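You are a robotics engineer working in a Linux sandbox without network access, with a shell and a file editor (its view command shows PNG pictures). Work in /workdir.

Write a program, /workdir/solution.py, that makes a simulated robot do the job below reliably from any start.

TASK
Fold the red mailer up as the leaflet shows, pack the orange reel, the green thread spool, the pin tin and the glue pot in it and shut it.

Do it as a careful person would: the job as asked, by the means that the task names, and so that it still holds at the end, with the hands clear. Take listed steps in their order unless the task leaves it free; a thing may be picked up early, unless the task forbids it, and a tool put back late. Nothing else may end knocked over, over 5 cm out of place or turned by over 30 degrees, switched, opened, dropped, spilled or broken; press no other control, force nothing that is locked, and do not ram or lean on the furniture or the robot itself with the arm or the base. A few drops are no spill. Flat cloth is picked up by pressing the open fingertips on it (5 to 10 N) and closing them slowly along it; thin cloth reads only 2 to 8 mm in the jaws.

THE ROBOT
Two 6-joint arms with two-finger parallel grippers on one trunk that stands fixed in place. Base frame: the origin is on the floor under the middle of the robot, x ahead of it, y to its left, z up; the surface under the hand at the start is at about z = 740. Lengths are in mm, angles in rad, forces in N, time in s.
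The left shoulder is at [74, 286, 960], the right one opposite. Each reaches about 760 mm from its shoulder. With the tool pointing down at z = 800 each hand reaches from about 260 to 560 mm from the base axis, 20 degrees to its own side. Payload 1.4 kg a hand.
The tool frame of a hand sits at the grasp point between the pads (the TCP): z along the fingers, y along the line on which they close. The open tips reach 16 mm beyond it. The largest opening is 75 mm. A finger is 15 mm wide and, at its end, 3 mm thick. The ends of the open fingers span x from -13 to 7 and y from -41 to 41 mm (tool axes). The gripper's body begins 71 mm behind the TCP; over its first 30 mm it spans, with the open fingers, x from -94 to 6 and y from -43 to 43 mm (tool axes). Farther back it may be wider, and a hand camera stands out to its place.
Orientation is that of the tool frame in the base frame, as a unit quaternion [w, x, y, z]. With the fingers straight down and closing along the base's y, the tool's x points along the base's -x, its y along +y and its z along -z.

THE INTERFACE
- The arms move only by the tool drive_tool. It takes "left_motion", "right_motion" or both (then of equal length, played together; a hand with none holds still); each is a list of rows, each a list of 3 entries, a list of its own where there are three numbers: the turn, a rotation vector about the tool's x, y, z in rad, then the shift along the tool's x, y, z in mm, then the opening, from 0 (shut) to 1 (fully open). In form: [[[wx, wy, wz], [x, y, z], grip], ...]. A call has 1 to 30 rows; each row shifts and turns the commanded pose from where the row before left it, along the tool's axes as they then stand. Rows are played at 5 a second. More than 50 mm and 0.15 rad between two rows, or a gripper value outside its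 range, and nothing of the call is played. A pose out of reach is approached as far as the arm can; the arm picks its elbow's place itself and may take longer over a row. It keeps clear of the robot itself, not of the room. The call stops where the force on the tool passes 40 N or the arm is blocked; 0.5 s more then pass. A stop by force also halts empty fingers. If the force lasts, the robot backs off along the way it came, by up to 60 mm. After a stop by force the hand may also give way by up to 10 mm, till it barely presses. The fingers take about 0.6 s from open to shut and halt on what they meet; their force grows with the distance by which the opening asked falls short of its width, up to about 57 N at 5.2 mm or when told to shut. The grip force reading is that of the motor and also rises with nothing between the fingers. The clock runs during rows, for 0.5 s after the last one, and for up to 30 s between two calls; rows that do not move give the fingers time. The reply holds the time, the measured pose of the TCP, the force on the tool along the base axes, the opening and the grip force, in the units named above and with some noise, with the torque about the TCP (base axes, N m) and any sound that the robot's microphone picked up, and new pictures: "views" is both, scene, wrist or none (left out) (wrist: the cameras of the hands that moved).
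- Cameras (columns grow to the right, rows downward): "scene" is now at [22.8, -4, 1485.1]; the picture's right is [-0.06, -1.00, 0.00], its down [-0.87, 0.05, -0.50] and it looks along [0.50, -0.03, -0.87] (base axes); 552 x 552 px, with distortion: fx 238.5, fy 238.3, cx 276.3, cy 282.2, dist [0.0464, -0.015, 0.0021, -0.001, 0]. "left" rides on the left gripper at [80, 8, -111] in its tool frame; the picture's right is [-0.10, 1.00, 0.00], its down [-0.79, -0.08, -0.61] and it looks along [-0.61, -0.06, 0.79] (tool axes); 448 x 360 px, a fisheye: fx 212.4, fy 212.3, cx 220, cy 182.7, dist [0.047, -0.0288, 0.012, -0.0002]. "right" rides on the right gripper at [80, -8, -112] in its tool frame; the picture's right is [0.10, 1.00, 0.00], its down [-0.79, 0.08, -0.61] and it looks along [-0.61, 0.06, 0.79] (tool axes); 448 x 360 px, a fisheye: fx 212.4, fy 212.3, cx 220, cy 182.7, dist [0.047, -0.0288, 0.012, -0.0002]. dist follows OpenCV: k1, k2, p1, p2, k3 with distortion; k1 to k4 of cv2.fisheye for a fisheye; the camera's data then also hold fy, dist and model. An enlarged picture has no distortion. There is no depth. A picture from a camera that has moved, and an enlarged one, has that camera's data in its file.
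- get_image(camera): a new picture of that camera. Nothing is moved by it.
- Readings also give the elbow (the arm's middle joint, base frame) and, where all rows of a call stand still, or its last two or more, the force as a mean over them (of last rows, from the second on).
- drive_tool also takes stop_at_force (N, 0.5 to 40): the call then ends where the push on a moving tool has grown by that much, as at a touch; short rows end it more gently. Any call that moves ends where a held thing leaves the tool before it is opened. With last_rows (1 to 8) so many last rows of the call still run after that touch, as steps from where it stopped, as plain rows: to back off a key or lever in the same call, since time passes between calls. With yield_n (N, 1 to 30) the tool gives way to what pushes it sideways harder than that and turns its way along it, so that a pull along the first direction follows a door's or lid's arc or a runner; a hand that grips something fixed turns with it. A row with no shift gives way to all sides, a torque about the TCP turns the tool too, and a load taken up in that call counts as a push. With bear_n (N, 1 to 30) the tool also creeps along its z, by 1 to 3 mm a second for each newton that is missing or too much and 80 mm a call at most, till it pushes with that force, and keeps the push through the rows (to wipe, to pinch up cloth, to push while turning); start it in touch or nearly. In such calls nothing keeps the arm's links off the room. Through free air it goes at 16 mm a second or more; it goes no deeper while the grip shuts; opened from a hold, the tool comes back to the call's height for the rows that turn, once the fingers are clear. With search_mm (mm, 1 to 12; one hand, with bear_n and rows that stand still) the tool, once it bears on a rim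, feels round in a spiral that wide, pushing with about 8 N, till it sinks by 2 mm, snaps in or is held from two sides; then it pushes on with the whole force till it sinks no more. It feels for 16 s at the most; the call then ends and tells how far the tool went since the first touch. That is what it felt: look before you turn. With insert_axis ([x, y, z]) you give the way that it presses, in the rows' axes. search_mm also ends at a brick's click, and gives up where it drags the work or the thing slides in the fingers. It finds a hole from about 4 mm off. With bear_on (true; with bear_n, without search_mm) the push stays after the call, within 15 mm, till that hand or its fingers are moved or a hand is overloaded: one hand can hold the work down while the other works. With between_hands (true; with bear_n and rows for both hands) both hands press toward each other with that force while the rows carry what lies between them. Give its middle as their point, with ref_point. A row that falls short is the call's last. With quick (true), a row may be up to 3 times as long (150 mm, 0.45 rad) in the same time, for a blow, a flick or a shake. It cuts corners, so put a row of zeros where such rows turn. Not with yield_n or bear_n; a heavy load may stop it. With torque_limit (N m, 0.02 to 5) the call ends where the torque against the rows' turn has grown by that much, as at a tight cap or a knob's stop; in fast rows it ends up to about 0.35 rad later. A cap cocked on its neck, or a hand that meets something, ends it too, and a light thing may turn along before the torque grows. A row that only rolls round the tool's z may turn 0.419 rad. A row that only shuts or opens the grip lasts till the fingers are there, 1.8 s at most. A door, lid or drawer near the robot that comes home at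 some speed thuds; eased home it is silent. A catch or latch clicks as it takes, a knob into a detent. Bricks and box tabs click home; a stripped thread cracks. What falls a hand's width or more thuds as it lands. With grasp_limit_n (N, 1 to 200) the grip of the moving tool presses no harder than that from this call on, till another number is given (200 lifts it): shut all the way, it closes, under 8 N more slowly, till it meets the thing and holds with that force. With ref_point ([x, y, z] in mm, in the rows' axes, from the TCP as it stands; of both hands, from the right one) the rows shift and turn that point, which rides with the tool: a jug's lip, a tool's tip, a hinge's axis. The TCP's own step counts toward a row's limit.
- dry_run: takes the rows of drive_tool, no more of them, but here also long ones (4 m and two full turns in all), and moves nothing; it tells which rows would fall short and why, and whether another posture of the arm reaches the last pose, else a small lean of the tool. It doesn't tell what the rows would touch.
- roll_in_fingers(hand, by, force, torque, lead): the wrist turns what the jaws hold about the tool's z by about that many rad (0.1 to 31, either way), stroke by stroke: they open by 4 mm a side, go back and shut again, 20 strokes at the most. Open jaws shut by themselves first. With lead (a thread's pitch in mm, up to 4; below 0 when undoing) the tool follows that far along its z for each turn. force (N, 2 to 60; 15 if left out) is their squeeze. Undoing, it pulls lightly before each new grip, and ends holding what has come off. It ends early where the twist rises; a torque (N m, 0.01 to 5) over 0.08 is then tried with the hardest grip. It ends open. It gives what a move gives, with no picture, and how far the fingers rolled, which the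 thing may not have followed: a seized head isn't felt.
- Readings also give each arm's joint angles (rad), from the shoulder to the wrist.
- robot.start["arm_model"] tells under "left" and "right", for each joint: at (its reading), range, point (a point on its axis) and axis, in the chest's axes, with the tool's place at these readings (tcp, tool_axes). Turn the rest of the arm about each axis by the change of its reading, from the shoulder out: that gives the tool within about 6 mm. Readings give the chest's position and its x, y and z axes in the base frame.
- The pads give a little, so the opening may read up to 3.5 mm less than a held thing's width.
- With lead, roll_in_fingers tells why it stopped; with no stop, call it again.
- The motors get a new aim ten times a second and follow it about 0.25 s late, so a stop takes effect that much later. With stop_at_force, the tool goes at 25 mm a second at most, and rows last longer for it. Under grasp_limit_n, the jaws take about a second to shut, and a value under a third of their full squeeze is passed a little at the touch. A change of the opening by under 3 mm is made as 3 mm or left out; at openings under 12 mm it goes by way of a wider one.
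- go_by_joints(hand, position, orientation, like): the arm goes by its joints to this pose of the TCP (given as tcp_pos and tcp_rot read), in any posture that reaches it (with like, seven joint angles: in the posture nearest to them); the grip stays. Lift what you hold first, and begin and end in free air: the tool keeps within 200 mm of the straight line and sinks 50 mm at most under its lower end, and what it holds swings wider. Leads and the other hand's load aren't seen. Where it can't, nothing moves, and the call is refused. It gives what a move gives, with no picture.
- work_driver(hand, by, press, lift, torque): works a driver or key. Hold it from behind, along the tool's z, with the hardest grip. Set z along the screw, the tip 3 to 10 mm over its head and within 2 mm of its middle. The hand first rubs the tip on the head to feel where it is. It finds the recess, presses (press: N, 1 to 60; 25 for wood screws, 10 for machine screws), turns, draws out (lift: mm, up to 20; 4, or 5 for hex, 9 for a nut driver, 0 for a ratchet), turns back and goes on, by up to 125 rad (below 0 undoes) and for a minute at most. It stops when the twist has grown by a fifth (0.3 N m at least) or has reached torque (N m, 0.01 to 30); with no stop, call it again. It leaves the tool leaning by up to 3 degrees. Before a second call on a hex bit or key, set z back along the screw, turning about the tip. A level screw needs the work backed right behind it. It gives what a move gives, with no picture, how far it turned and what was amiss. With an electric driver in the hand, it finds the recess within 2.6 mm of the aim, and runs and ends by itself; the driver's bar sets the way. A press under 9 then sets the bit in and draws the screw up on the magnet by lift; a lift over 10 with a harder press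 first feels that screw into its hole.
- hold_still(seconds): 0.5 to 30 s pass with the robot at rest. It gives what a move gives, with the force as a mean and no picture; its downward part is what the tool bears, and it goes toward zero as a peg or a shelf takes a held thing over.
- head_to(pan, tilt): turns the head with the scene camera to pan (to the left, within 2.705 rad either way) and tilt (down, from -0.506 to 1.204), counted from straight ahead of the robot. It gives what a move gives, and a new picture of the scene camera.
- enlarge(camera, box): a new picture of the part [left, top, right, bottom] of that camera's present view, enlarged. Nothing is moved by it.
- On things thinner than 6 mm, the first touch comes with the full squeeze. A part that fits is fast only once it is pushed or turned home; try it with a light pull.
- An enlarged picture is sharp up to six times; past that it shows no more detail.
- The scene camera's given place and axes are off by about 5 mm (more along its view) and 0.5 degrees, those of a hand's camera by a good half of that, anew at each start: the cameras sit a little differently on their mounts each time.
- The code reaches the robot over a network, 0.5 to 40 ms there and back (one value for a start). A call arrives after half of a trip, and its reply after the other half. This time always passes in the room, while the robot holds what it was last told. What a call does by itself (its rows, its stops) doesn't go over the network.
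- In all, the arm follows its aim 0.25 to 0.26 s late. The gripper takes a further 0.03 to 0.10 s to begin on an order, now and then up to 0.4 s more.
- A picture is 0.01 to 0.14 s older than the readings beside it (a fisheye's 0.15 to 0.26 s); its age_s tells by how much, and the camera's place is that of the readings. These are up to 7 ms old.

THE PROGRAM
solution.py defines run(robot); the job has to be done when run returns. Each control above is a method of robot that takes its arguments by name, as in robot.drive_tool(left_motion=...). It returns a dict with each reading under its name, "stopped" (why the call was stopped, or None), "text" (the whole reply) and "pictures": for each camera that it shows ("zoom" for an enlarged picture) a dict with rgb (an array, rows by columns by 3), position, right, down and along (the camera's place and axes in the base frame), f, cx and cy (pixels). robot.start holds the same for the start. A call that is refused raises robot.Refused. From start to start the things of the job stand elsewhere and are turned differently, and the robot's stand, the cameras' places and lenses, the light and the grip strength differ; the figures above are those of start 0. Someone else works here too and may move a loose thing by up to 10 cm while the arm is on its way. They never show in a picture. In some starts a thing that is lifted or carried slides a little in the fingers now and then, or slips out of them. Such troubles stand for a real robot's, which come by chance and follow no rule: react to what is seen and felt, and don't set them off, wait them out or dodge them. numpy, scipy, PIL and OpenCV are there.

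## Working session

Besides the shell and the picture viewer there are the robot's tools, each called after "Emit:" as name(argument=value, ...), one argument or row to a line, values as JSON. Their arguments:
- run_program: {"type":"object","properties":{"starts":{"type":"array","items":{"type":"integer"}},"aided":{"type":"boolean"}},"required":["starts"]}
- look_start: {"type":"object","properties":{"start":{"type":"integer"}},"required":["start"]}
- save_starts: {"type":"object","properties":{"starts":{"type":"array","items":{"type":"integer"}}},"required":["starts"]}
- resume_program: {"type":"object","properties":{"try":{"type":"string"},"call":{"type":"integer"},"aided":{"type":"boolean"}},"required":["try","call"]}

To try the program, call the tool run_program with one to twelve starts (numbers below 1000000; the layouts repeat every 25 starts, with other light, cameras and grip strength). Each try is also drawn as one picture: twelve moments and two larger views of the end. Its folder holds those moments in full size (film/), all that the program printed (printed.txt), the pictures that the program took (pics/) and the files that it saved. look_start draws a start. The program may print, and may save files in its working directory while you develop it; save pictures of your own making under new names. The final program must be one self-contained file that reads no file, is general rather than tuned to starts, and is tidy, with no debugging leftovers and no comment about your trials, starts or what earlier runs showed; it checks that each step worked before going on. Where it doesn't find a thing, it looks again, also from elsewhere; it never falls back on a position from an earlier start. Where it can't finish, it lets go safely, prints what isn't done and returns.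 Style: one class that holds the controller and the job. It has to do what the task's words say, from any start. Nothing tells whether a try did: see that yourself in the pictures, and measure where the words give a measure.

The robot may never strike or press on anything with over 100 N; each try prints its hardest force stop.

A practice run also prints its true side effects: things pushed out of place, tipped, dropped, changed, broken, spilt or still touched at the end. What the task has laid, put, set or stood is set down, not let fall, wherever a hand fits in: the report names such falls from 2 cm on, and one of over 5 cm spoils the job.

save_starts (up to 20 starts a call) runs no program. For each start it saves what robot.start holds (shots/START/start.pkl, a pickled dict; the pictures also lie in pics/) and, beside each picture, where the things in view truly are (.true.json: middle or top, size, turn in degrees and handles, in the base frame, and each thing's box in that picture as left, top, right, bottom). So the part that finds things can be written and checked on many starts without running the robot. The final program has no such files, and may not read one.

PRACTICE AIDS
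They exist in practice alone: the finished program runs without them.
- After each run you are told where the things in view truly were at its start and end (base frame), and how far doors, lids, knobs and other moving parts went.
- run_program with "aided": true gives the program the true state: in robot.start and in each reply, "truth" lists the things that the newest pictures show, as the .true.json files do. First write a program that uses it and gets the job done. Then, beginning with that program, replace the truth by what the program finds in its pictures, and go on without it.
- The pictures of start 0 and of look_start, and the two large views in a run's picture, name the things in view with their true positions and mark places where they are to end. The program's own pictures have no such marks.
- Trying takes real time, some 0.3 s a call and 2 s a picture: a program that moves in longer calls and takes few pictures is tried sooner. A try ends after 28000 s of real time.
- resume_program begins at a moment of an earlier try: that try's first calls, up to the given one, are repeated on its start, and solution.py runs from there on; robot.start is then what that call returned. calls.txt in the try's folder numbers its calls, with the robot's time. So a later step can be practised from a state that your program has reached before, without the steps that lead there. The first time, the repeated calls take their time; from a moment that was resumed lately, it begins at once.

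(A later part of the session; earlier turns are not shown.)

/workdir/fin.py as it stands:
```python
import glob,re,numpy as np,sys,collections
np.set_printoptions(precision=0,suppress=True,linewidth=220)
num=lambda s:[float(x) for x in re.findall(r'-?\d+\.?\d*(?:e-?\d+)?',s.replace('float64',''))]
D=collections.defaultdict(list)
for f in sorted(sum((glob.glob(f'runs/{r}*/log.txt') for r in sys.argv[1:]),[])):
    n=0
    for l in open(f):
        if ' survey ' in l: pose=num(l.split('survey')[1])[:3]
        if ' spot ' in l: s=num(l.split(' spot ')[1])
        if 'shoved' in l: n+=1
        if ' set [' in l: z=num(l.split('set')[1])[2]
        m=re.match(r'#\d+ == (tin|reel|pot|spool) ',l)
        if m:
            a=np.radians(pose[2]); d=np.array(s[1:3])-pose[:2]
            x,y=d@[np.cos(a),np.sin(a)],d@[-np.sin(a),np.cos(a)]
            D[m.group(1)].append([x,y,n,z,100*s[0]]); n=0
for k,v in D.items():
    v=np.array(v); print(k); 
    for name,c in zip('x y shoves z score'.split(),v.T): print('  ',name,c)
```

Emit:
run_program(
  starts=[228,229,231,232,233,235,236,237,238,239,240,243],
  aided=true,
)

```text
start 228: the program ran to its end; ended at 1343 s after 779 calls; force stops 0; side effects: none; picture: runs/097_start228/film.png
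truly, at the start (base frame, mm): red mailer middle [475.0, -125.0, 741.0], turned 100.0 degrees; orange reel middle [268.0, 217.0, 748.0], turned -113.0 degrees; red mailer inside top [471.0, -126.0, 743.0], turned 100.0 degrees; green thread spool middle [360.0, 155.0, 753.0], turned 135.0 degrees; pin tin middle [254.0, -371.0, 748.0], turned -78.0 degrees; glue pot middle [365.0, -428.0, 753.0], turned 30.0 degrees; red mailer right lid wing middle [288.0, -53.0, 741.0], turned to 0.0 degrees (shut 90.0, open 0.0); red mailer left lid wing middle [324.0, -257.0, 741.0], turned to 0.0 degrees (shut 90.0, open 0.0); red mailer right back ear middle [371.0, -27.0, 741.0], turned to 0.0 degrees (shut 90.0, open 0.0); red mailer lid middle [307.0, -155.0, 741.0], turned to -0.0 degrees (shut 90.0, open 0.0); red mailer left back ear middle [411.0, -253.0, 741.0], turned to 0.0 degrees (shut 90.0, open 0.0); red mailer tuck flap middle [227.0, -169.0, 741.0], turned to -0.0 degrees (shut 90.0, open 0.0); red mailer right inner wall middle [442.0, 60.0, 741.0], turned to 0.0 degrees (shut 90.0, open 0.0); red mailer right wall top middle [447.0, 28.0, 741.0], turned to 0.0 degrees (shut 90.0, open 0.0); red mailer back wall middle [390.0, -140.0, 741.0], turned to -0.0 degrees (shut 90.0, open 0.0); red mailer right outer wall middle [453.0, -4.0, 741.0], turned to -0.0 degrees (shut 90.0, open 0.0)
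truly, at the end (base frame, mm): red mailer middle [407.0, 0.0, 741.0], turned -88.0 degrees; green thread spool middle [393.0, 19.0, 756.0], turned 140.0 degrees
truly, parts that move: red mailer right lid wing turns from 90 (shut) to 0 (open) degrees: 0 at the start, 0 to 167.7 on the way, 89 at the end; red mailer left lid wing turns from 90 (shut) to 0 (open) degrees: 0 at the start, 0 to 171.7 on the way, 90.6 at the end; red mailer right back ear turns from 90 (shut) to 0 (open) degrees: 0 at the start, -71.1 to 160.3 on the way, 89.5 at the end; red mailer lid turns from 90 (shut) to 0 (open) degrees: -0 at the start, -9.2 to 91.1 on the way, 91.1 at the end; red mailer left back ear turns from 90 (shut) to 0 (open) degrees: 0 at the start, -71.1 to 163.5 on the way, 89.5 at the end; red mailer tuck flap turns from 90 (shut) to 0 (open) degrees: -0 at the start, -0 to 110 on the way, 88.4 at the end; red mailer right inner wall turns from 90 (shut) to 0 (open) degrees: 0 at the start, 0 to 108.4 on the way, 90.8 at the end; red mailer right wall top turns from 90 (shut) to 0 (open) degrees: 0 at the start, -0.1 to 98.5 on the way, 88.5 at the end
Setback: the green thread spool is no longer where it was
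The mailer is folded, packed and shut.

start 229: the program ran to its end; ended at 1352 s after 773 calls; force stops 0; side effects: none; picture: runs/097_start229/film.png
truly, at the start (base frame, mm): red mailer middle [422.0, -47.0, 741.0], turned -74.0 degrees; orange reel middle [388.0, 238.0, 748.0], turned 33.0 degrees; red mailer inside top [426.0, -46.0, 743.0], turned -74.0 degrees; green thread spool middle [548.0, 208.0, 753.0], turned 175.0 degrees; pin tin middle [320.0, -359.0, 748.0], turned 100.0 degrees; glue pot middle [427.0, -370.0, 753.0], turned 153.0 degrees; red mailer left front ear middle [310.0, 41.0, 741.0], turned to -0.0 degrees (shut 90.0, open 0.0); red mailer left wall top middle [381.0, 103.0, 741.0], turned to 0.0 degrees (shut 90.0, open 0.0); red mailer left outer wall middle [390.0, 71.0, 741.0], turned to -0.0 degrees (shut 90.0, open 0.0); red mailer left inner wall middle [372.0, 134.0, 741.0], turned to 0.0 degrees (shut 90.0, open 0.0); red mailer right front ear middle [372.0, -181.0, 741.0], turned to -0.0 degrees (shut 90.0, open 0.0); red mailer left back ear middle [473.0, 86.0, 741.0], turned to 0.0 degrees (shut 90.0, open 0.0); red mailer front wall middle [340.0, -70.0, 741.0], turned to 0.0 degrees (shut 90.0, open 0.0); red mailer right outer wall middle [455.0, -166.0, 741.0], turned to -0.0 degrees (shut 90.0, open 0.0); red mailer right wall top middle [464.0, -198.0, 741.0], turned to 0.0 degrees (shut 90.0, open 0.0); red mailer right inner wall middle [473.0, -229.0, 741.0], turned to 0.0 degrees (shut 90.0, open 0.0)
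truly, at the end (base frame, mm): red mailer middle [406.0, -3.0, 741.0], turned -84.0 degrees; green thread spool middle [390.0, 15.0, 756.0], turned -167.0 degrees
truly, parts that move: red mailer left front ear turns from 90 (shut) to 0 (open) degrees: -0 at the start, -31.3 to 166.5 on the way, 89.5 at the end; red mailer left wall top turns from 90 (shut) to 0 (open) degrees: 0 at the start, -0.1 to 99.3 on the way, 88 at the end; red mailer left outer wall turns from 90 (shut) to 0 (open) degrees: -0 at the start, -0 to 90.5 on the way, 89.5 at the end; red mailer left inner wall turns from 90 (shut) to 0 (open) degrees: 0 at the start, -0.1 to 108.6 on the way, 91.3 at the end; red mailer right front ear turns from 90 (shut) to 0 (open) degrees: -0 at the start, -31.3 to 163.1 on the way, 89.5 at the end; red mailer left back ear turns from 90 (shut) to 0 (open) degrees: 0 at the start, -75.1 to 164.8 on the way, 89.5 at the end; red mailer front wall turns from 90 (shut) to 0 (open) degrees: 0 at the start, 0 to 149.6 on the way, 89.1 at the end; red mailer right outer wall turns from 90 (shut) to 0 (open) degrees: -0 at the start, -0 to 90.5 on the way, 89.5 at the end
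The mailer is folded, packed and shut.

start 231: the program ran to its end; ended at 1265 s after 738 calls; force stops 0; side effects: none; picture: runs/097_start231/film.png
truly, at the start (base frame, mm): red mailer middle [417.0, 49.0, 741.0], turned -95.0 degrees; orange reel middle [315.0, 293.0, 748.0], turned -19.0 degrees; red mailer inside top [421.0, 48.0, 743.0], turned -95.0 degrees; green thread spool middle [551.0, 243.0, 753.0], turned 107.0 degrees; pin tin middle [341.0, -292.0, 748.0], turned 142.0 degrees; glue pot middle [575.0, -150.0, 753.0], turned 16.0 degrees; red mailer right front ear middle [323.0, -58.0, 741.0], turned to -0.0 degrees (shut 90.0, open 0.0); red mailer right wall top middle [403.0, -106.0, 741.0], turned to 0.0 degrees (shut 90.0, open 0.0); red mailer right inner wall middle [401.0, -139.0, 741.0], turned to 0.0 degrees (shut 90.0, open 0.0); red mailer right outer wall middle [406.0, -74.0, 741.0], turned to -0.0 degrees (shut 90.0, open 0.0); red mailer front wall middle [332.0, 56.0, 741.0], turned to 0.0 degrees (shut 90.0, open 0.0); red mailer right back ear middle [491.0, -73.0, 741.0], turned to 0.0 degrees (shut 90.0, open 0.0); red mailer back wall middle [503.0, 41.0, 741.0], turned to -0.0 degrees (shut 90.0, open 0.0); red mailer right lid wing middle [579.0, -70.0, 741.0], turned to 0.0 degrees (shut 90.0, open 0.0); red mailer left front ear middle [343.0, 171.0, 741.0], turned to -0.0 degrees (shut 90.0, open 0.0); red mailer left outer wall middle [428.0, 171.0, 741.0], turned to -0.0 degrees (shut 90.0, open 0.0)
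truly, at the end (base frame, mm): red mailer middle [403.0, -12.0, 741.0], turned -88.0 degrees; green thread spool middle [386.0, 8.0, 756.0], turned 107.0 degrees
truly, parts that move: red mailer right front ear turns from 90 (shut) to 0 (open) degrees: -0 at the start, -31 to 164.3 on the way, 89.5 at the end; red mailer right wall top turns from 90 (shut) to 0 (open) degrees: 0 at the start, -0.1 to 99.4 on the way, 87.4 at the end; red mailer right inner wall turns from 90 (shut) to 0 (open) degrees: 0 at the start, -0.1 to 108.1 on the way, 91.9 at the end; red mailer right outer wall turns from 90 (shut) to 0 (open) degrees: -0 at the start, -0 to 90.5 on the way, 89.5 at the end; red mailer front wall turns from 90 (shut) to 0 (open) degrees: 0 at the start, 0 to 149.5 on the way, 89.1 at the end; red mailer right back ear turns from 90 (shut) to 0 (open) degrees: 0 at the start, -71.9 to 164.9 on the way, 89.5 at the end; red mailer back wall turns from 90 (shut) to 0 (open) degrees: -0 at the start, -0 to 161.2 on the way, 91.3 at the end; red mailer right lid wing turns from 90 (shut) to 0 (open) degrees: 0 at the start, 0 to 171 on the way, 90.9 at the end
The mailer is folded, packed and shut.

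start 232: the program ran to its end; ended at 1277 s after 739 calls; force stops 0; side effects: none; picture: runs/097_start232/film.png
truly, at the start (base frame, mm): red mailer middle [485.0, -96.0, 741.0], turned -94.0 degrees; orange reel middle [454.0, 232.0, 748.0], turned -117.0 degrees; red mailer inside top [489.0, -96.0, 743.0], turned -94.0 degrees; green thread spool middle [350.0, 134.0, 753.0], turned -84.0 degrees; pin tin middle [527.0, -379.0, 748.0], turned 38.0 degrees; glue pot middle [637.0, -408.0, 753.0], turned -61.0 degrees; red mailer left front ear middle [409.0, 25.0, 741.0], turned to -0.0 degrees (shut 90.0, open 0.0); red mailer left wall top middle [497.0, 60.0, 741.0], turned to 0.0 degrees (shut 90.0, open 0.0); red mailer left inner wall middle [499.0, 92.0, 741.0], turned to 0.0 degrees (shut 90.0, open 0.0); red mailer left outer wall middle [494.0, 27.0, 741.0], turned to -0.0 degrees (shut 90.0, open 0.0); red mailer front wall middle [399.0, -89.0, 741.0], turned to 0.0 degrees (shut 90.0, open 0.0); red mailer left back ear middle [578.0, 12.0, 741.0], turned to 0.0 degrees (shut 90.0, open 0.0); red mailer right front ear middle [392.0, -204.0, 741.0], turned to -0.0 degrees (shut 90.0, open 0.0); red mailer back wall middle [571.0, -102.0, 741.0], turned to -0.0 degrees (shut 90.0, open 0.0); red mailer right outer wall middle [475.0, -218.0, 741.0], turned to -0.0 degrees (shut 90.0, open 0.0); red mailer left lid wing middle [663.0, -5.0, 741.0], turned to 0.0 degrees (shut 90.0, open 0.0)
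truly, at the end (base frame, mm): red mailer middle [402.0, -11.0, 741.0], turned -88.0 degrees; green thread spool middle [388.0, 6.0, 756.0], turned -47.0 degrees
truly, parts that move: red mailer left front ear turns from 90 (shut) to 0 (open) degrees: -0 at the start, -38.9 to 165.1 on the way, 89.5 at the end; red mailer left wall top turns from 90 (shut) to 0 (open) degrees: 0 at the start, -0.1 to 99.4 on the way, 88.8 at the end; red mailer left inner wall turns from 90 (shut) to 0 (open) degrees: 0 at the start, -0.2 to 110.6 on the way, 90.5 at the end; red mailer left outer wall turns from 90 (shut) to 0 (open) degrees: -0 at the start, -0 to 90.5 on the way, 89.5 at the end; red mailer front wall turns from 90 (shut) to 0 (open) degrees: 0 at the start, -0.1 to 151.7 on the way, 89.2 at the end; red mailer left back ear turns from 90 (shut) to 0 (open) degrees: 0 at the start, -73.7 to 162.5 on the way, 89.5 at the end; red mailer right front ear turns from 90 (shut) to 0 (open) degrees: -0 at the start, -38.9 to 163.3 on the way, 89.5 at the end; red mailer back wall turns from 90 (shut) to 0 (open) degrees: -0 at the start, -0.1 to 161.5 on the way, 91.2 at the end
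The mailer is folded, packed and shut.

start 233: the program ran to its end; ended at 1314 s after 763 calls; force stops 0; side effects: none; picture: runs/097_start233/film.png
truly, at the start (base frame, mm): red mailer middle [436.0, 107.0, 741.0], turned -90.0 degrees; orange reel middle [599.0, 316.0, 748.0], turned -169.0 degrees; red mailer inside top [440.0, 107.0, 743.0], turned -90.0 degrees; green thread spool middle [366.0, 457.0, 753.0], turned 88.0 degrees; pin tin middle [590.0, -193.0, 748.0], turned 52.0 degrees; glue pot middle [357.0, -196.0, 753.0], turned 10.0 degrees; red mailer left front ear middle [351.0, 221.0, 741.0], turned to -0.0 degrees (shut 90.0, open 0.0); red mailer right front ear middle [351.0, -8.0, 741.0], turned to -0.0 degrees (shut 90.0, open 0.0); red mailer right inner wall middle [436.0, -82.0, 741.0], turned to 0.0 degrees (shut 90.0, open 0.0); red mailer right wall top middle [436.0, -49.0, 741.0], turned to 0.0 degrees (shut 90.0, open 0.0); red mailer right outer wall middle [436.0, -16.0, 741.0], turned to -0.0 degrees (shut 90.0, open 0.0); red mailer left wall top middle [435.0, 262.0, 741.0], turned to 0.0 degrees (shut 90.0, open 0.0); red mailer left inner wall middle [435.0, 295.0, 741.0], turned to 0.0 degrees (shut 90.0, open 0.0); red mailer left outer wall middle [435.0, 230.0, 741.0], turned to -0.0 degrees (shut 90.0, open 0.0); red mailer front wall middle [350.0, 106.0, 741.0], turned to 0.0 degrees (shut 90.0, open 0.0); red mailer right back ear middle [520.0, -8.0, 741.0], turned to 0.0 degrees (shut 90.0, open 0.0)
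truly, at the end (base frame, mm): red mailer middle [409.0, -5.0, 741.0], turned -89.0 degrees; green thread spool middle [398.0, 14.0, 756.0], turned 43.0 degrees
truly, parts that move: red mailer left front ear turns from 90 (shut) to 0 (open) degrees: -0 at the start, -35.1 to 165.3 on the way, 89.5 at the end; red mailer right front ear turns from 90 (shut) to 0 (open) degrees: -0 at the start, -35.1 to 164.4 on the way, 89.5 at the end; red mailer right inner wall turns from 90 (shut) to 0 (open) degrees: 0 at the start, -1.3 to 108 on the way, 89.8 at the end; red mailer right wall top turns from 90 (shut) to 0 (open) degrees: 0 at the start, 0 to 99.4 on the way, 89.5 at the end; red mailer right outer wall turns from 90 (shut) to 0 (open) degrees: -0 at the start, -0.2 to 90.5 on the way, 89.5 at the end; red mailer left wall top turns from 90 (shut) to 0 (open) degrees: 0 at the start, -0.1 to 99.5 on the way, 89.6 at the end; red mailer left inner wall turns from 90 (shut) to 0 (open) degrees: 0 at the start, -0.2 to 107.5 on the way, 89.7 at the end; red mailer left outer wall turns from 90 (shut) to 0 (open) degrees: -0 at the start, -0 to 90.5 on the way, 89.5 at the end
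Setback: stopped in row 9 (right hand): the held thing left the tool; the commanded pose is now the measured one
The mailer is folded, packed and shut.

start 235: the program ran to its end; ended at 1306 s after 734 calls; force stops 0; side effects: none; picture: runs/097_start235/film.png
truly, at the start (base frame, mm): red mailer middle [476.0, 43.0, 741.0], turned 158.0 degrees; orange reel middle [419.0, 251.0, 748.0], turned 119.0 degrees; red mailer inside top [475.0, 39.0, 743.0], turned 158.0 degrees; green thread spool middle [546.0, 239.0, 753.0], turned -1.0 degrees; glue pot middle [511.0, -326.0, 753.0], turned -135.0 degrees; red mailer right lid wing middle [316.0, -77.0, 741.0], turned to 0.0 degrees (shut 90.0, open 0.0); red mailer right front ear middle [401.0, 164.0, 741.0], turned to -0.0 degrees (shut 90.0, open 0.0); red mailer right inner wall middle [302.0, 113.0, 741.0], turned to -0.0 degrees (shut 90.0, open 0.0); red mailer right wall top middle [332.0, 101.0, 741.0], turned to -0.0 degrees (shut 90.0, open 0.0); red mailer lid middle [413.0, -115.0, 741.0], turned to -0.0 degrees (shut 90.0, open 0.0); red mailer right outer wall middle [362.0, 89.0, 741.0], turned to -0.0 degrees (shut 90.0, open 0.0); red mailer tuck flap middle [383.0, -190.0, 741.0], turned to -0.0 degrees (shut 90.0, open 0.0); red mailer right back ear middle [338.0, 7.0, 741.0], turned to 0.0 degrees (shut 90.0, open 0.0); red mailer back wall middle [444.0, -37.0, 741.0], turned to -0.0 degrees (shut 90.0, open 0.0); red mailer front wall middle [508.0, 123.0, 741.0], turned to 0.0 degrees (shut 90.0, open 0.0); red mailer left lid wing middle [509.0, -154.0, 741.0], turned to 0.0 degrees (shut 90.0, open 0.0)
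truly, at the end (base frame, mm): red mailer middle [397.0, -8.0, 741.0], turned -86.0 degrees; green thread spool middle [382.0, 13.0, 756.0], turned 2.0 degrees
truly, parts that move: red mailer right lid wing turns from 90 (shut) to 0 (open) degrees: 0 at the start, 0 to 172 on the way, 91.6 at the end; red mailer right front ear turns from 90 (shut) to 0 (open) degrees: -0 at the start, -29.8 to 166.8 on the way, 89.5 at the end; red mailer right inner wall turns from 90 (shut) to 0 (open) degrees: -0 at the start, -0.9 to 109.3 on the way, 90.4 at the end; red mailer right wall top turns from 90 (shut) to 0 (open) degrees: -0 at the start, -0.2 to 99.3 on the way, 88.9 at the end; red mailer lid turns from 90 (shut) to 0 (open) degrees: -0 at the start, -7.1 to 91.3 on the way, 91.3 at the end; red mailer right outer wall turns from 90 (shut) to 0 (open) degrees: -0 at the start, -0.1 to 90.5 on the way, 89.5 at the end; red mailer tuck flap turns from 90 (shut) to 0 (open) degrees: -0 at the start, -0 to 109.3 on the way, 88.2 at the end; red mailer right back ear turns from 90 (shut) to 0 (open) degrees: 0 at the start, -72 to 161.4 on the way, 89.5 at the end
The mailer is folded, packed and shut.

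start 236: the program ran to its end; ended at 1361 s after 776 calls; force stops 0; side effects: none; picture: runs/097_start236/film.png
truly, at the start (base frame, mm): red mailer middle [396.0, -145.0, 741.0], turned -81.0 degrees; orange reel middle [459.0, 253.0, 748.0], turned 139.0 degrees; red mailer inside top [400.0, -144.0, 743.0], turned -81.0 degrees; green thread spool middle [539.0, 73.0, 753.0], turned -165.0 degrees; pin tin middle [489.0, -415.0, 748.0], turned 164.0 degrees; glue pot middle [708.0, -226.0, 753.0], turned -157.0 degrees; red mailer right front ear middle [331.0, -272.0, 741.0], turned to -0.0 degrees (shut 90.0, open 0.0); red mailer front wall middle [311.0, -159.0, 741.0], turned to 0.0 degrees (shut 90.0, open 0.0); red mailer right outer wall middle [416.0, -266.0, 741.0], turned to -0.0 degrees (shut 90.0, open 0.0); red mailer right wall top middle [421.0, -298.0, 741.0], turned to 0.0 degrees (shut 90.0, open 0.0); red mailer right inner wall middle [426.0, -330.0, 741.0], turned to 0.0 degrees (shut 90.0, open 0.0); red mailer right back ear middle [498.0, -244.0, 741.0], turned to 0.0 degrees (shut 90.0, open 0.0); red mailer back wall middle [481.0, -131.0, 741.0], turned to -0.0 degrees (shut 90.0, open 0.0); red mailer left front ear middle [293.0, -45.0, 741.0], turned to -0.0 degrees (shut 90.0, open 0.0); red mailer left outer wall middle [376.0, -23.0, 741.0], turned to -0.0 degrees (shut 90.0, open 0.0); red mailer left wall top middle [370.0, 9.0, 741.0], turned to 0.0 degrees (shut 90.0, open 0.0)
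truly, at the end (base frame, mm): red mailer middle [404.0, -8.0, 741.0], turned -87.0 degrees; green thread spool middle [387.0, 10.0, 756.0], turned -133.0 degrees
truly, parts that move: red mailer right front ear turns from 90 (shut) to 0 (open) degrees: -0 at the start, -30.6 to 167.4 on the way, 89.5 at the end; red mailer front wall turns from 90 (shut) to 0 (open) degrees: 0 at the start, 0 to 149.4 on the way, 89.2 at the end; red mailer right outer wall turns from 90 (shut) to 0 (open) degrees: -0 at the start, -0 to 90.4 on the way, 89.5 at the end; red mailer right wall top turns from 90 (shut) to 0 (open) degrees: 0 at the start, -0.1 to 99 on the way, 88.3 at the end; red mailer right inner wall turns from 90 (shut) to 0 (open) degrees: 0 at the start, -0.1 to 110 on the way, 91 at the end; red mailer right back ear turns from 90 (shut) to 0 (open) degrees: 0 at the start, -71.8 to 163.1 on the way, 89.5 at the end; red mailer back wall turns from 90 (shut) to 0 (open) degrees: -0 at the start, -0 to 161.2 on the way, 91.3 at the end; red mailer left front ear turns from 90 (shut) to 0 (open) degrees: -0 at the start, -30.6 to 162.2 on the way, 89.5 at the end
The mailer is folded, packed and shut.

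start 237: the program ran to its end; ended at 1514 s after 848 calls; force stops 0; side effects: none; picture: runs/097_start237/film.png
truly, at the start (base frame, mm): red mailer middle [373.0, -74.0, 741.0], turned 115.0 degrees; orange reel middle [407.0, 182.0, 748.0], turned -148.0 degrees; red mailer inside top [369.0, -76.0, 743.0], turned 115.0 degrees; green thread spool middle [369.0, 300.0, 753.0], turned -48.0 degrees; pin tin middle [464.0, -344.0, 748.0], turned -51.0 degrees; glue pot middle [314.0, -416.0, 753.0], turned 65.0 degrees; red mailer right wall top middle [307.0, 67.0, 741.0], turned to 0.0 degrees (shut 90.0, open 0.0); red mailer right inner wall middle [293.0, 96.0, 741.0], turned to 0.0 degrees (shut 90.0, open 0.0); red mailer right outer wall middle [321.0, 37.0, 741.0], turned to -0.0 degrees (shut 90.0, open 0.0); red mailer right front ear middle [401.0, 66.0, 741.0], turned to -0.0 degrees (shut 90.0, open 0.0); red mailer right back ear middle [247.0, -6.0, 741.0], turned to 0.0 degrees (shut 90.0, open 0.0); red mailer back wall middle [295.0, -111.0, 741.0], turned to -0.0 degrees (shut 90.0, open 0.0); red mailer lid middle [218.0, -147.0, 741.0], turned to -0.0 degrees (shut 90.0, open 0.0); red mailer left back ear middle [345.0, -214.0, 741.0], turned to 0.0 degrees (shut 90.0, open 0.0); red mailer left lid wing middle [262.0, -241.0, 741.0], turned to 0.0 degrees (shut 90.0, open 0.0); red mailer front wall middle [450.0, -38.0, 741.0], turned to 0.0 degrees (shut 90.0, open 0.0)
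truly, at the end (base frame, mm): red mailer middle [390.0, -14.0, 741.0], turned -81.0 degrees; green thread spool middle [372.0, 7.0, 756.0], turned -58.0 degrees
truly, parts that move: red mailer right wall top turns from 90 (shut) to 0 (open) degrees: 0 at the start, -0.1 to 98.8 on the way, 88.9 at the end; red mailer right inner wall turns from 90 (shut) to 0 (open) degrees: 0 at the start, -0.1 to 108.7 on the way, 90.4 at the end; red mailer right outer wall turns from 90 (shut) to 0 (open) degrees: -0 at the start, -0 to 90.4 on the way, 89.5 at the end; red mailer right front ear turns from 90 (shut) to 0 (open) degrees: -0 at the start, -35.3 to 165.4 on the way, 89.5 at the end; red mailer right back ear turns from 90 (shut) to 0 (open) degrees: 0 at the start, -71.9 to 166 on the way, 89.5 at the end; red mailer back wall turns from 90 (shut) to 0 (open) degrees: -0 at the start, -0.1 to 161.2 on the way, 90.9 at the end; red mailer lid turns from 90 (shut) to 0 (open) degrees: -0 at the start, -9 to 91.5 on the way, 91.5 at the end; red mailer left back ear turns from 90 (shut) to 0 (open) degrees: 0 at the start, -71.9 to 160.2 on the way, 89.5 at the end
Setback: the lid does not go down
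Setback: the lid does not go down
The mailer is folded, packed and shut.

start 238: the program ran to its end; ended at 1342 s after 768 calls; force stops 0; side effects: none; picture: runs/097_start238/film.png
truly, at the start (base frame, mm): red mailer middle [337.0, -35.0, 741.0], turned -105.0 degrees; orange reel middle [446.0, 334.0, 748.0], turned 167.0 degrees; red mailer inside top [340.0, -36.0, 743.0], turned -105.0 degrees; green thread spool middle [328.0, 351.0, 753.0], turned 114.0 degrees; pin tin middle [312.0, -332.0, 748.0], turned 51.0 degrees; glue pot middle [457.0, -304.0, 753.0], turned -109.0 degrees; red mailer left front ear middle [284.0, 98.0, 741.0], turned to -0.0 degrees (shut 90.0, open 0.0); red mailer right outer wall middle [305.0, -153.0, 741.0], turned to -0.0 degrees (shut 90.0, open 0.0); red mailer right wall top middle [296.0, -185.0, 741.0], turned to 0.0 degrees (shut 90.0, open 0.0); red mailer left outer wall middle [368.0, 84.0, 741.0], turned to -0.0 degrees (shut 90.0, open 0.0); red mailer left wall top middle [377.0, 116.0, 741.0], turned to 0.0 degrees (shut 90.0, open 0.0); red mailer right front ear middle [225.0, -124.0, 741.0], turned to -0.0 degrees (shut 90.0, open 0.0); red mailer left inner wall middle [385.0, 147.0, 741.0], turned to 0.0 degrees (shut 90.0, open 0.0); red mailer right back ear middle [389.0, -167.0, 741.0], turned to 0.0 degrees (shut 90.0, open 0.0); red mailer right inner wall middle [288.0, -216.0, 741.0], turned to 0.0 degrees (shut 90.0, open 0.0); red mailer front wall middle [254.0, -12.0, 741.0], turned to 0.0 degrees (shut 90.0, open 0.0)
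truly, at the end (base frame, mm): red mailer middle [418.0, -3.0, 741.0], turned -87.0 degrees; green thread spool middle [403.0, 17.0, 756.0], turned 56.0 degrees
truly, parts that move: red mailer left front ear turns from 90 (shut) to 0 (open) degrees: -0 at the start, -29.6 to 166.4 on the way, 89.5 at the end; red mailer right outer wall turns from 90 (shut) to 0 (open) degrees: -0 at the start, -0 to 90.5 on the way, 89.5 at the end; red mailer right wall top turns from 90 (shut) to 0 (open) degrees: 0 at the start, -0.1 to 98.3 on the way, 88.4 at the end; red mailer left outer wall turns from 90 (shut) to 0 (open) degrees: -0 at the start, -0 to 90.5 on the way, 89.5 at the end; red mailer left wall top turns from 90 (shut) to 0 (open) degrees: 0 at the start, -1.3 to 99.2 on the way, 89.4 at the end; red mailer right front ear turns from 90 (shut) to 0 (open) degrees: -0 at the start, -29.6 to 165.1 on the way, 89.5 at the end; red mailer left inner wall turns from 90 (shut) to 0 (open) degrees: 0 at the start, -1 to 107.9 on the way, 89.9 at the end; red mailer right back ear turns from 90 (shut) to 0 (open) degrees: 0 at the start, -74.6 to 164.8 on the way, 89.5 at the end
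Setback: stopped in row 8 (right hand): the held thing left the tool; the commanded pose is now the measured one
The mailer is folded, packed and shut.

start 239: the program ran to its end; ended at 1582 s after 908 calls; force stops 0; side effects: none; picture: runs/097_start239/film.png
truly, at the start (base frame, mm): red mailer middle [386.0, -66.0, 741.0], turned -84.0 degrees; orange reel middle [506.0, 219.0, 748.0], turned -11.0 degrees; red mailer inside top [390.0, -66.0, 743.0], turned -84.0 degrees; green thread spool middle [349.0, 288.0, 753.0], turned -95.0 degrees; pin tin middle [556.0, -287.0, 748.0], turned -102.0 degrees; glue pot middle [337.0, -383.0, 753.0], turned -166.0 degrees; red mailer right front ear middle [314.0, -189.0, 741.0], turned to -0.0 degrees (shut 90.0, open 0.0); red mailer left front ear middle [289.0, 39.0, 741.0], turned to -0.0 degrees (shut 90.0, open 0.0); red mailer left outer wall middle [373.0, 56.0, 741.0], turned to -0.0 degrees (shut 90.0, open 0.0); red mailer left wall top middle [369.0, 89.0, 741.0], turned to 0.0 degrees (shut 90.0, open 0.0); red mailer right wall top middle [402.0, -221.0, 741.0], turned to 0.0 degrees (shut 90.0, open 0.0); red mailer left inner wall middle [366.0, 121.0, 741.0], turned to 0.0 degrees (shut 90.0, open 0.0); red mailer right outer wall middle [399.0, -188.0, 741.0], turned to -0.0 degrees (shut 90.0, open 0.0); red mailer right inner wall middle [406.0, -253.0, 741.0], turned to 0.0 degrees (shut 90.0, open 0.0); red mailer left back ear middle [458.0, 57.0, 741.0], turned to 0.0 degrees (shut 90.0, open 0.0); red mailer front wall middle [301.0, -75.0, 741.0], turned to 0.0 degrees (shut 90.0, open 0.0)
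truly, at the end (base frame, mm): red mailer middle [406.0, -5.0, 741.0], turned -88.0 degrees; green thread spool middle [393.0, 15.0, 756.0], turned -110.0 degrees
truly, parts that move: red mailer right front ear turns from 90 (shut) to 0 (open) degrees: -0 at the start, -28.9 to 164.2 on the way, 89.5 at the end; red mailer left front ear turns from 90 (shut) to 0 (open) degrees: -0 at the start, -28.9 to 162.7 on the way, 89.5 at the end; red mailer left outer wall turns from 90 (shut) to 0 (open) degrees: -0 at the start, -0 to 90.5 on the way, 89.5 at the end; red mailer left wall top turns from 90 (shut) to 0 (open) degrees: 0 at the start, 0 to 99.4 on the way, 89.1 at the end; red mailer right wall top turns from 90 (shut) to 0 (open) degrees: 0 at the start, -0.1 to 99.3 on the way, 88.9 at the end; red mailer left inner wall turns from 90 (shut) to 0 (open) degrees: 0 at the start, -1.5 to 109.4 on the way, 90.2 at the end; red mailer right outer wall turns from 90 (shut) to 0 (open) degrees: -0 at the start, -0 to 90.5 on the way, 89.5 at the end; red mailer right inner wall turns from 90 (shut) to 0 (open) degrees: 0 at the start, -0.1 to 108.5 on the way, 90.4 at the end
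Setback: the edge of the card cannot be lifted
Setback: the edge of the card cannot be lifted
The mailer is folded, packed and shut.

start 240: the program ran to its end; ended at 1333 s after 761 calls; force stops 0; side effects: none; picture: runs/097_start240/film.png
truly, at the start (base frame, mm): red mailer middle [435.0, 49.0, 741.0], turned -92.0 degrees; orange reel middle [306.0, 387.0, 748.0], turned 62.0 degrees; red mailer inside top [439.0, 49.0, 743.0], turned -92.0 degrees; green thread spool middle [444.0, 341.0, 753.0], turned -114.0 degrees; pin tin middle [585.0, -143.0, 748.0], turned -105.0 degrees; glue pot middle [262.0, -189.0, 753.0], turned -12.0 degrees; red mailer left front ear middle [354.0, 167.0, 741.0], turned to -0.0 degrees (shut 90.0, open 0.0); red mailer left outer wall middle [439.0, 172.0, 741.0], turned to -0.0 degrees (shut 90.0, open 0.0); red mailer left wall top middle [440.0, 205.0, 741.0], turned to 0.0 degrees (shut 90.0, open 0.0); red mailer left inner wall middle [441.0, 237.0, 741.0], turned to 0.0 degrees (shut 90.0, open 0.0); red mailer front wall middle [349.0, 52.0, 741.0], turned to 0.0 degrees (shut 90.0, open 0.0); red mailer right front ear middle [346.0, -63.0, 741.0], turned to -0.0 degrees (shut 90.0, open 0.0); red mailer left back ear middle [523.0, 161.0, 741.0], turned to 0.0 degrees (shut 90.0, open 0.0); red mailer right outer wall middle [430.0, -74.0, 741.0], turned to -0.0 degrees (shut 90.0, open 0.0); red mailer right wall top middle [429.0, -107.0, 741.0], turned to 0.0 degrees (shut 90.0, open 0.0); red mailer back wall middle [521.0, 46.0, 741.0], turned to -0.0 degrees (shut 90.0, open 0.0)
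truly, at the end (base frame, mm): red mailer middle [403.0, -5.0, 741.0], turned -88.0 degrees; red mailer inside top [407.0, -5.0, 743.0], turned -88.0 degrees; green thread spool middle [384.0, 14.0, 756.0], turned -115.0 degrees
truly, parts that move: red mailer left front ear turns from 90 (shut) to 0 (open) degrees: -0 at the start, -33.6 to 166.9 on the way, 89.5 at the end; red mailer left outer wall turns from 90 (shut) to 0 (open) degrees: -0 at the start, -0 to 90.5 on the way, 89.5 at the end; red mailer left wall top turns from 90 (shut) to 0 (open) degrees: 0 at the start, 0 to 99.5 on the way, 89.6 at the end; red mailer left inner wall turns from 90 (shut) to 0 (open) degrees: 0 at the start, -0.1 to 107 on the way, 89.7 at the end; red mailer front wall turns from 90 (shut) to 0 (open) degrees: 0 at the start, 0 to 150.2 on the way, 89.1 at the end; red mailer right front ear turns from 90 (shut) to 0 (open) degrees: -0 at the start, -33.6 to 164.8 on the way, 89.5 at the end; red mailer left back ear turns from 90 (shut) to 0 (open) degrees: 0 at the start, -75 to 159.2 on the way, 89.5 at the end; red mailer right outer wall turns from 90 (shut) to 0 (open) degrees: -0 at the start, -0 to 90.4 on the way, 89.5 at the end
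The mailer is folded, packed and shut.

start 243: the program ran to its end; ended at 1296 s after 745 calls; force stops 0; side effects: none; picture: runs/097_start243/film.png
truly, at the start (base frame, mm): red mailer middle [498.0, -161.0, 741.0], turned 66.0 degrees; orange reel middle [488.0, 201.0, 748.0], turned -167.0 degrees; red mailer inside top [495.0, -159.0, 743.0], turned 66.0 degrees; green thread spool middle [523.0, 111.0, 753.0], turned -72.0 degrees; pin tin middle [413.0, -429.0, 748.0], turned 74.0 degrees; glue pot middle [701.0, -281.0, 753.0], turned -92.0 degrees; red mailer left lid wing middle [300.0, -185.0, 741.0], turned to 0.0 degrees (shut 90.0, open 0.0); red mailer left back ear middle [374.0, -231.0, 741.0], turned to 0.0 degrees (shut 90.0, open 0.0); red mailer left outer wall middle [448.0, -273.0, 741.0], turned to -0.0 degrees (shut 90.0, open 0.0); red mailer left wall top middle [434.0, -303.0, 741.0], turned to 0.0 degrees (shut 90.0, open 0.0); red mailer lid middle [343.0, -91.0, 741.0], turned to -0.0 degrees (shut 90.0, open 0.0); red mailer back wall middle [420.0, -125.0, 741.0], turned to -0.0 degrees (shut 90.0, open 0.0); red mailer left inner wall middle [421.0, -332.0, 741.0], turned to 0.0 degrees (shut 90.0, open 0.0); red mailer tuck flap middle [269.0, -58.0, 741.0], turned to -0.0 degrees (shut 90.0, open 0.0); red mailer left front ear middle [528.0, -300.0, 741.0], turned to -0.0 degrees (shut 90.0, open 0.0); red mailer right lid wing middle [385.0, 4.0, 741.0], turned to 0.0 degrees (shut 90.0, open 0.0)
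truly, at the end (base frame, mm): red mailer middle [394.0, -16.0, 741.0], turned -86.0 degrees; green thread spool middle [379.0, 0.0, 756.0], turned -56.0 degrees
truly, parts that move: red mailer left lid wing turns from 90 (shut) to 0 (open) degrees: 0 at the start, 0 to 172 on the way, 91.5 at the end; red mailer left back ear turns from 90 (shut) to 0 (open) degrees: 0 at the start, -75 to 161.7 on the way, 89.5 at the end; red mailer left outer wall turns from 90 (shut) to 0 (open) degrees: -0 at the start, -0 to 90.5 on the way, 89.5 at the end; red mailer left wall top turns from 90 (shut) to 0 (open) degrees: 0 at the start, -0.1 to 99.5 on the way, 88.8 at the end; red mailer lid turns from 90 (shut) to 0 (open) degrees: -0 at the start, -10 to 91.1 on the way, 91.1 at the end; red mailer back wall turns from 90 (shut) to 0 (open) degrees: -0 at the start, -0 to 161.7 on the way, 91.3 at the end; red mailer left inner wall turns from 90 (shut) to 0 (open) degrees: 0 at the start, -0.1 to 107.1 on the way, 90.5 at the end; red mailer tuck flap turns from 90 (shut) to 0 (open) degrees: -0 at the start, -0 to 115.1 on the way, 88.4 at the end
The mailer is folded, packed and shut.
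```

```bash
cd /workdir; python3 fin.py 097; grep -c "" /dev/null; for r in runs/097_*; do echo "$r: $(grep -E '== failed|SETBACK' $r/log.txt | cut -c1-90 | tr '\n' ';')"; done; for r in runs/097_*; do grep -E "== shut" $r/log.txt | cut -c1-150; tail -3 $r/log.txt | head -2 | cut -c1-170; done
```

```text
tin
   x [42. 41. 43. 43. 43. 41. 44. 41. 43. 43. 42. 45.]
   y [-22. -22. -21. -20. -19. -23. -22. -23. -19. -23. -21. -22.]
   shoves [1. 1. 1. 1. 1. 1. 1. 1. 1. 1. 1. 1.]
   z [752. 752. 752. 752. 752. 751. 752. 752. 752. 752. 752. 752.]
   score [65. 62. 69. 73. 78. 63. 62. 64. 77. 66. 72. 67.]
reel
   x [43. 42. 40. 45. 42. 42. 44. 40. 42. 41. 41. 43.]
   y [35. 35. 35. 35. 35. 34. 34. 34. 35. 34. 35. 35.]
   shoves [1. 1. 1. 1. 1. 1. 1. 1. 1. 1. 1. 1.]
   z [751. 751. 751. 751. 752. 751. 752. 755. 751. 751. 752. 752.]
   score [77. 79. 77. 79. 79. 78. 78. 78. 79. 79. 77. 78.]
pot
   x [-44. -44. -45. -45. -46. -44. -44. -42. -46. -45. -46. -43.]
   y [32. 35. 32. 34. 33. 36. 32. 33. 37. 37. 34. 34.]
   shoves [1. 2. 1. 1. 1. 1. 1. 2. 2. 2. 1. 1.]
   z [756. 756. 756. 756. 756. 756. 758. 756. 756. 756. 757. 756.]
   score [83. 85. 83. 85. 85. 84. 86. 86. 79. 82. 86. 86.]
spool
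   x [-20. -20. -20. -17. -19. -21. -18. -21. -21. -20. -19. -17.]
   y [-12. -13. -15. -13. -10. -14. -15. -15. -13. -12. -16. -14.]
   shoves [0. 0. 0. 0. 0. 0. 0. 0. 0. 0. 0. 0.]
   z [756. 756. 756. 756. 759. 756. 756. 756. 756. 757. 756. 757.]
   score [87. 88. 87. 91. 88. 86. 86. 88. 88. 89. 86. 87.]
0
runs/097_start228: #89 == SETBACK the green thread spool is no longer where it was;#95 == failed | true [475.0, -125.0] 100.0 t0 ;
runs/097_start229: 
runs/097_start231: 
runs/097_start232: 
runs/097_start233: #96 == SETBACK stopped in row 9 (right hand): the held thing left the tool; the commanded ;#102 == failed | true [436.0, 107.0] -90.0 t0 ;
runs/097_start235: 
runs/097_start236: 
runs/097_start237: #743 == failed | true [415.0, -1.0] -85.0 t0 ;#765 == SETBACK the lid does not go down;#780 == failed | true [414.0, -1.0] -84.0 t0 ;#802 == SETBACK the lid does not go down;#817 == failed | true [410.0, -1.0] -84.0 t0 ;
runs/097_start238: #580 == SETBACK stopped in row 8 (right hand): the held thing left the tool; the commanded;#586 == failed | true [405.0, -9.0] -91.0 t0 ;
runs/097_start239: #222 == SETBACK the edge of the card cannot be lifted;#234 == failed | true [398.0, 29.0] -177.0 t0 tfl=20;#294 == SETBACK the edge of the card cannot be lifted;#307 == failed | true [398.0, 29.0] -177.0 t0 tfl=20;
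runs/097_start240: 
runs/097_start243: 
#779 == shut | true [407.0, 0.0] -88.0 t0 
#776 survey [408.1  -1.8 -88.3] {'lid': 167} 0 0 0.055 | true [407.0, 0.0] -88.0 t0 
#778 survey [409.3  -3.4 -88.5] {'lid': 116, 'flap': 90} 0 0 0.049 | true [407.0, 0.0] -88.0 t0 rwt=88 rbe=90 row=90 rliw=89 riw=91 rfre=90 li=91 bw=91 tfl=88 frw=89
#773 == shut | true [406.0, -3.0] -84.0 t0 
#770 survey [406.7  -4.5 -84. ] {'lid': 112} 0 0 0.04 | true [406.0, -3.0] -84.0 t0 
#772 survey [407.6  -7.4 -84.2] {'lid': 115, 'flap': 90} 0 0 0.055 | true [406.0, -3.0] -84.0 t0 rwt=89 rbe=90 row=90 riw=91 rliw=91 rfre=90 li=91 bw=91 tfl=88 frw=89
#738 == shut | true [403.0, -12.0] -88.0 t0 
#735 survey [404.  -12.3 -88.5] {'lid': 113} 0 0 0.045 | true [403.0, -12.0] -88.0 t0 
#737 survey [403.  -16.2 -88.3] {'lid': 115, 'flap': 90} 0 0 0.059 | true [403.0, -12.0] -88.0 t0 rwt=87 rbe=90 row=90 riw=92 rliw=91 rfre=90 li=91 bw=91 tfl=88 frw=89
#739 == shut | true [402.0, -11.0] -88.0 t0 
#736 survey [403.  -12.6 -88.1] {'lid': 110} 0 0 0.041 | true [402.0, -11.0] -88.0 t0 
#738 survey [402.8 -15.1 -88.5] {'lid': 117, 'flap': 90} 0 0 0.047 | true [402.0, -11.0] -88.0 t0 rwt=89 rbe=90 row=90 rliw=90 riw=90 rfre=90 li=91 bw=91 tfl=88 frw=89
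#763 == shut | true [409.0, -5.0] -89.0 t0 
#760 survey [409.   -6.8 -89.3] {'lid': 121} 0 0 0.043 | true [409.0, -5.0] -89.0 t0 
#762 survey [409.3 -11.  -89.2] {'lid': 115, 'flap': 92} 0 0 0.052 | true [409.0, -5.0] -89.0 t0 rwt=90 rbe=90 row=90 riw=90 rliw=91 rfre=90 li=91 bw=91 tfl=88 frw=89
#734 == shut | true [397.0, -8.0] -86.0 t0 
#731 survey [397.1  -7.7 -85.9] {'lid': 141} 0 0 0.05 | true [397.0, -8.0] -86.0 t0 
#733 survey [397.3  -9.8 -85.9] {'lid': 117, 'flap': 90} 0 0 0.05 | true [397.0, -8.0] -86.0 t0 rwt=89 rbe=90 row=90 riw=90 rliw=92 rfre=90 li=91 bw=91 tfl=88 frw=89
#776 == shut | true [404.0, -8.0] -87.0 t0 
#773 survey [405.1  -7.5 -86.9] {'lid': 102} 0 0 0.043 | true [404.0, -8.0] -87.0 t0 
#775 survey [405.9 -10.7 -86.9] {'lid': 125, 'flap': 106} 0 0 0.058 | true [404.0, -8.0] -87.0 t0 rwt=88 rbe=90 row=90 riw=91 rliw=91 rfre=90 li=91 bw=91 tfl=88 frw=89
#848 == shut | true [390.0, -14.0] -81.0 t0 
#845 survey [389.2 -13.6 -80.2] {'lid': 91} 0 0 0.04 | true [390.0, -14.0] -81.0 t0 
#847 survey [392.5 -13.2 -80.8] {'lid': 85, 'flap': 85} 0 0 0.025 | true [390.0, -14.0] -81.0 t0 rwt=89 rbe=90 row=90 riw=90 rliw=92 rfre=90 li=92 bw=91 tfl=88 frw=89
#768 == shut | true [418.0, -3.0] -87.0 t0 
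#765 survey [418.6  -3.2 -87.5] {'lid': 107} 0 0 0.044 | true [418.0, -3.0] -87.0 t0 
#767 survey [419.   -5.8 -87.8] {'lid': 117, 'flap': 90} 0 0 0.048 | true [418.0, -3.0] -87.0 t0 rwt=88 rbe=90 row=90 riw=91 rliw=90 rfre=90 li=91 bw=91 tfl=88 frw=89
#908 == shut | true [406.0, -5.0] -88.0 t0 
#905 survey [406.5  -5.4 -87.6] {'lid': 120} 0 0 0.04 | true [406.0, -5.0] -88.0 t0 
#907 survey [406.6  -8.2 -87.6] {'lid': 116, 'flap': 90} 0 0 0.05 | true [406.0, -5.0] -88.0 t0 rwt=89 rbe=90 row=90 riw=90 rliw=91 rfre=90 li=91 bw=91 tfl=88 frw=89
#761 == shut | true [403.0, -5.0] -88.0 t0 
#758 survey [401.9  -4.2 -87.4] {'lid': 140} 0 0 0.051 | true [403.0, -5.0] -88.0 t0 
#760 survey [401.4 -10.5 -87. ] {'lid': 119, 'flap': 91} 0 0 0.073 | true [403.0, -5.0] -88.0 t0 rwt=88 rbe=90 row=90 riw=91 rliw=91 rfre=90 li=91 bw=91 tfl=88 frw=89
#745 == shut | true [394.0, -16.0] -86.0 t0 
#742 survey [395.  -17.1 -86.3] {'lid': 117} 0 0 0.044 | true [394.0, -16.0] -86.0 t0 rwt=89
#744 survey [396.4 -17.8 -86.6] {'lid': 110, 'flap': 90} 0 0 0.044 | true [394.0, -16.0] -86.0 t0 rwt=89 rbe=90 row=90 rliw=89 riw=90 rfre=90 li=91 bw=91 tfl=88 frw=89
```

```bash
cd /workdir && cat > ends.py <<'EOF'
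import sys,glob
from PIL import Image, ImageDraw
R=sorted(glob.glob(f'/workdir/runs/{sys.argv[1]}_*'))
W=Image.new('RGB',(4*380,((len(R)+3)//4)*300))
for i,r in enumerate(R):
    f=sorted(glob.glob(r+'/pics/*_right.png'))[-1]
    im=Image.open(f).convert('RGB').resize((380,305)).point(lambda v:255*(v/255)**0.7)
    ImageDraw.Draw(im).text((5,5),r[-8:],fill='yellow'); W.paste(im,(i%4*380,i//4*300))
W.save('/workdir/pics/m1.png')
EOF
python3 ends.py 097
```

```text
(no output)
```

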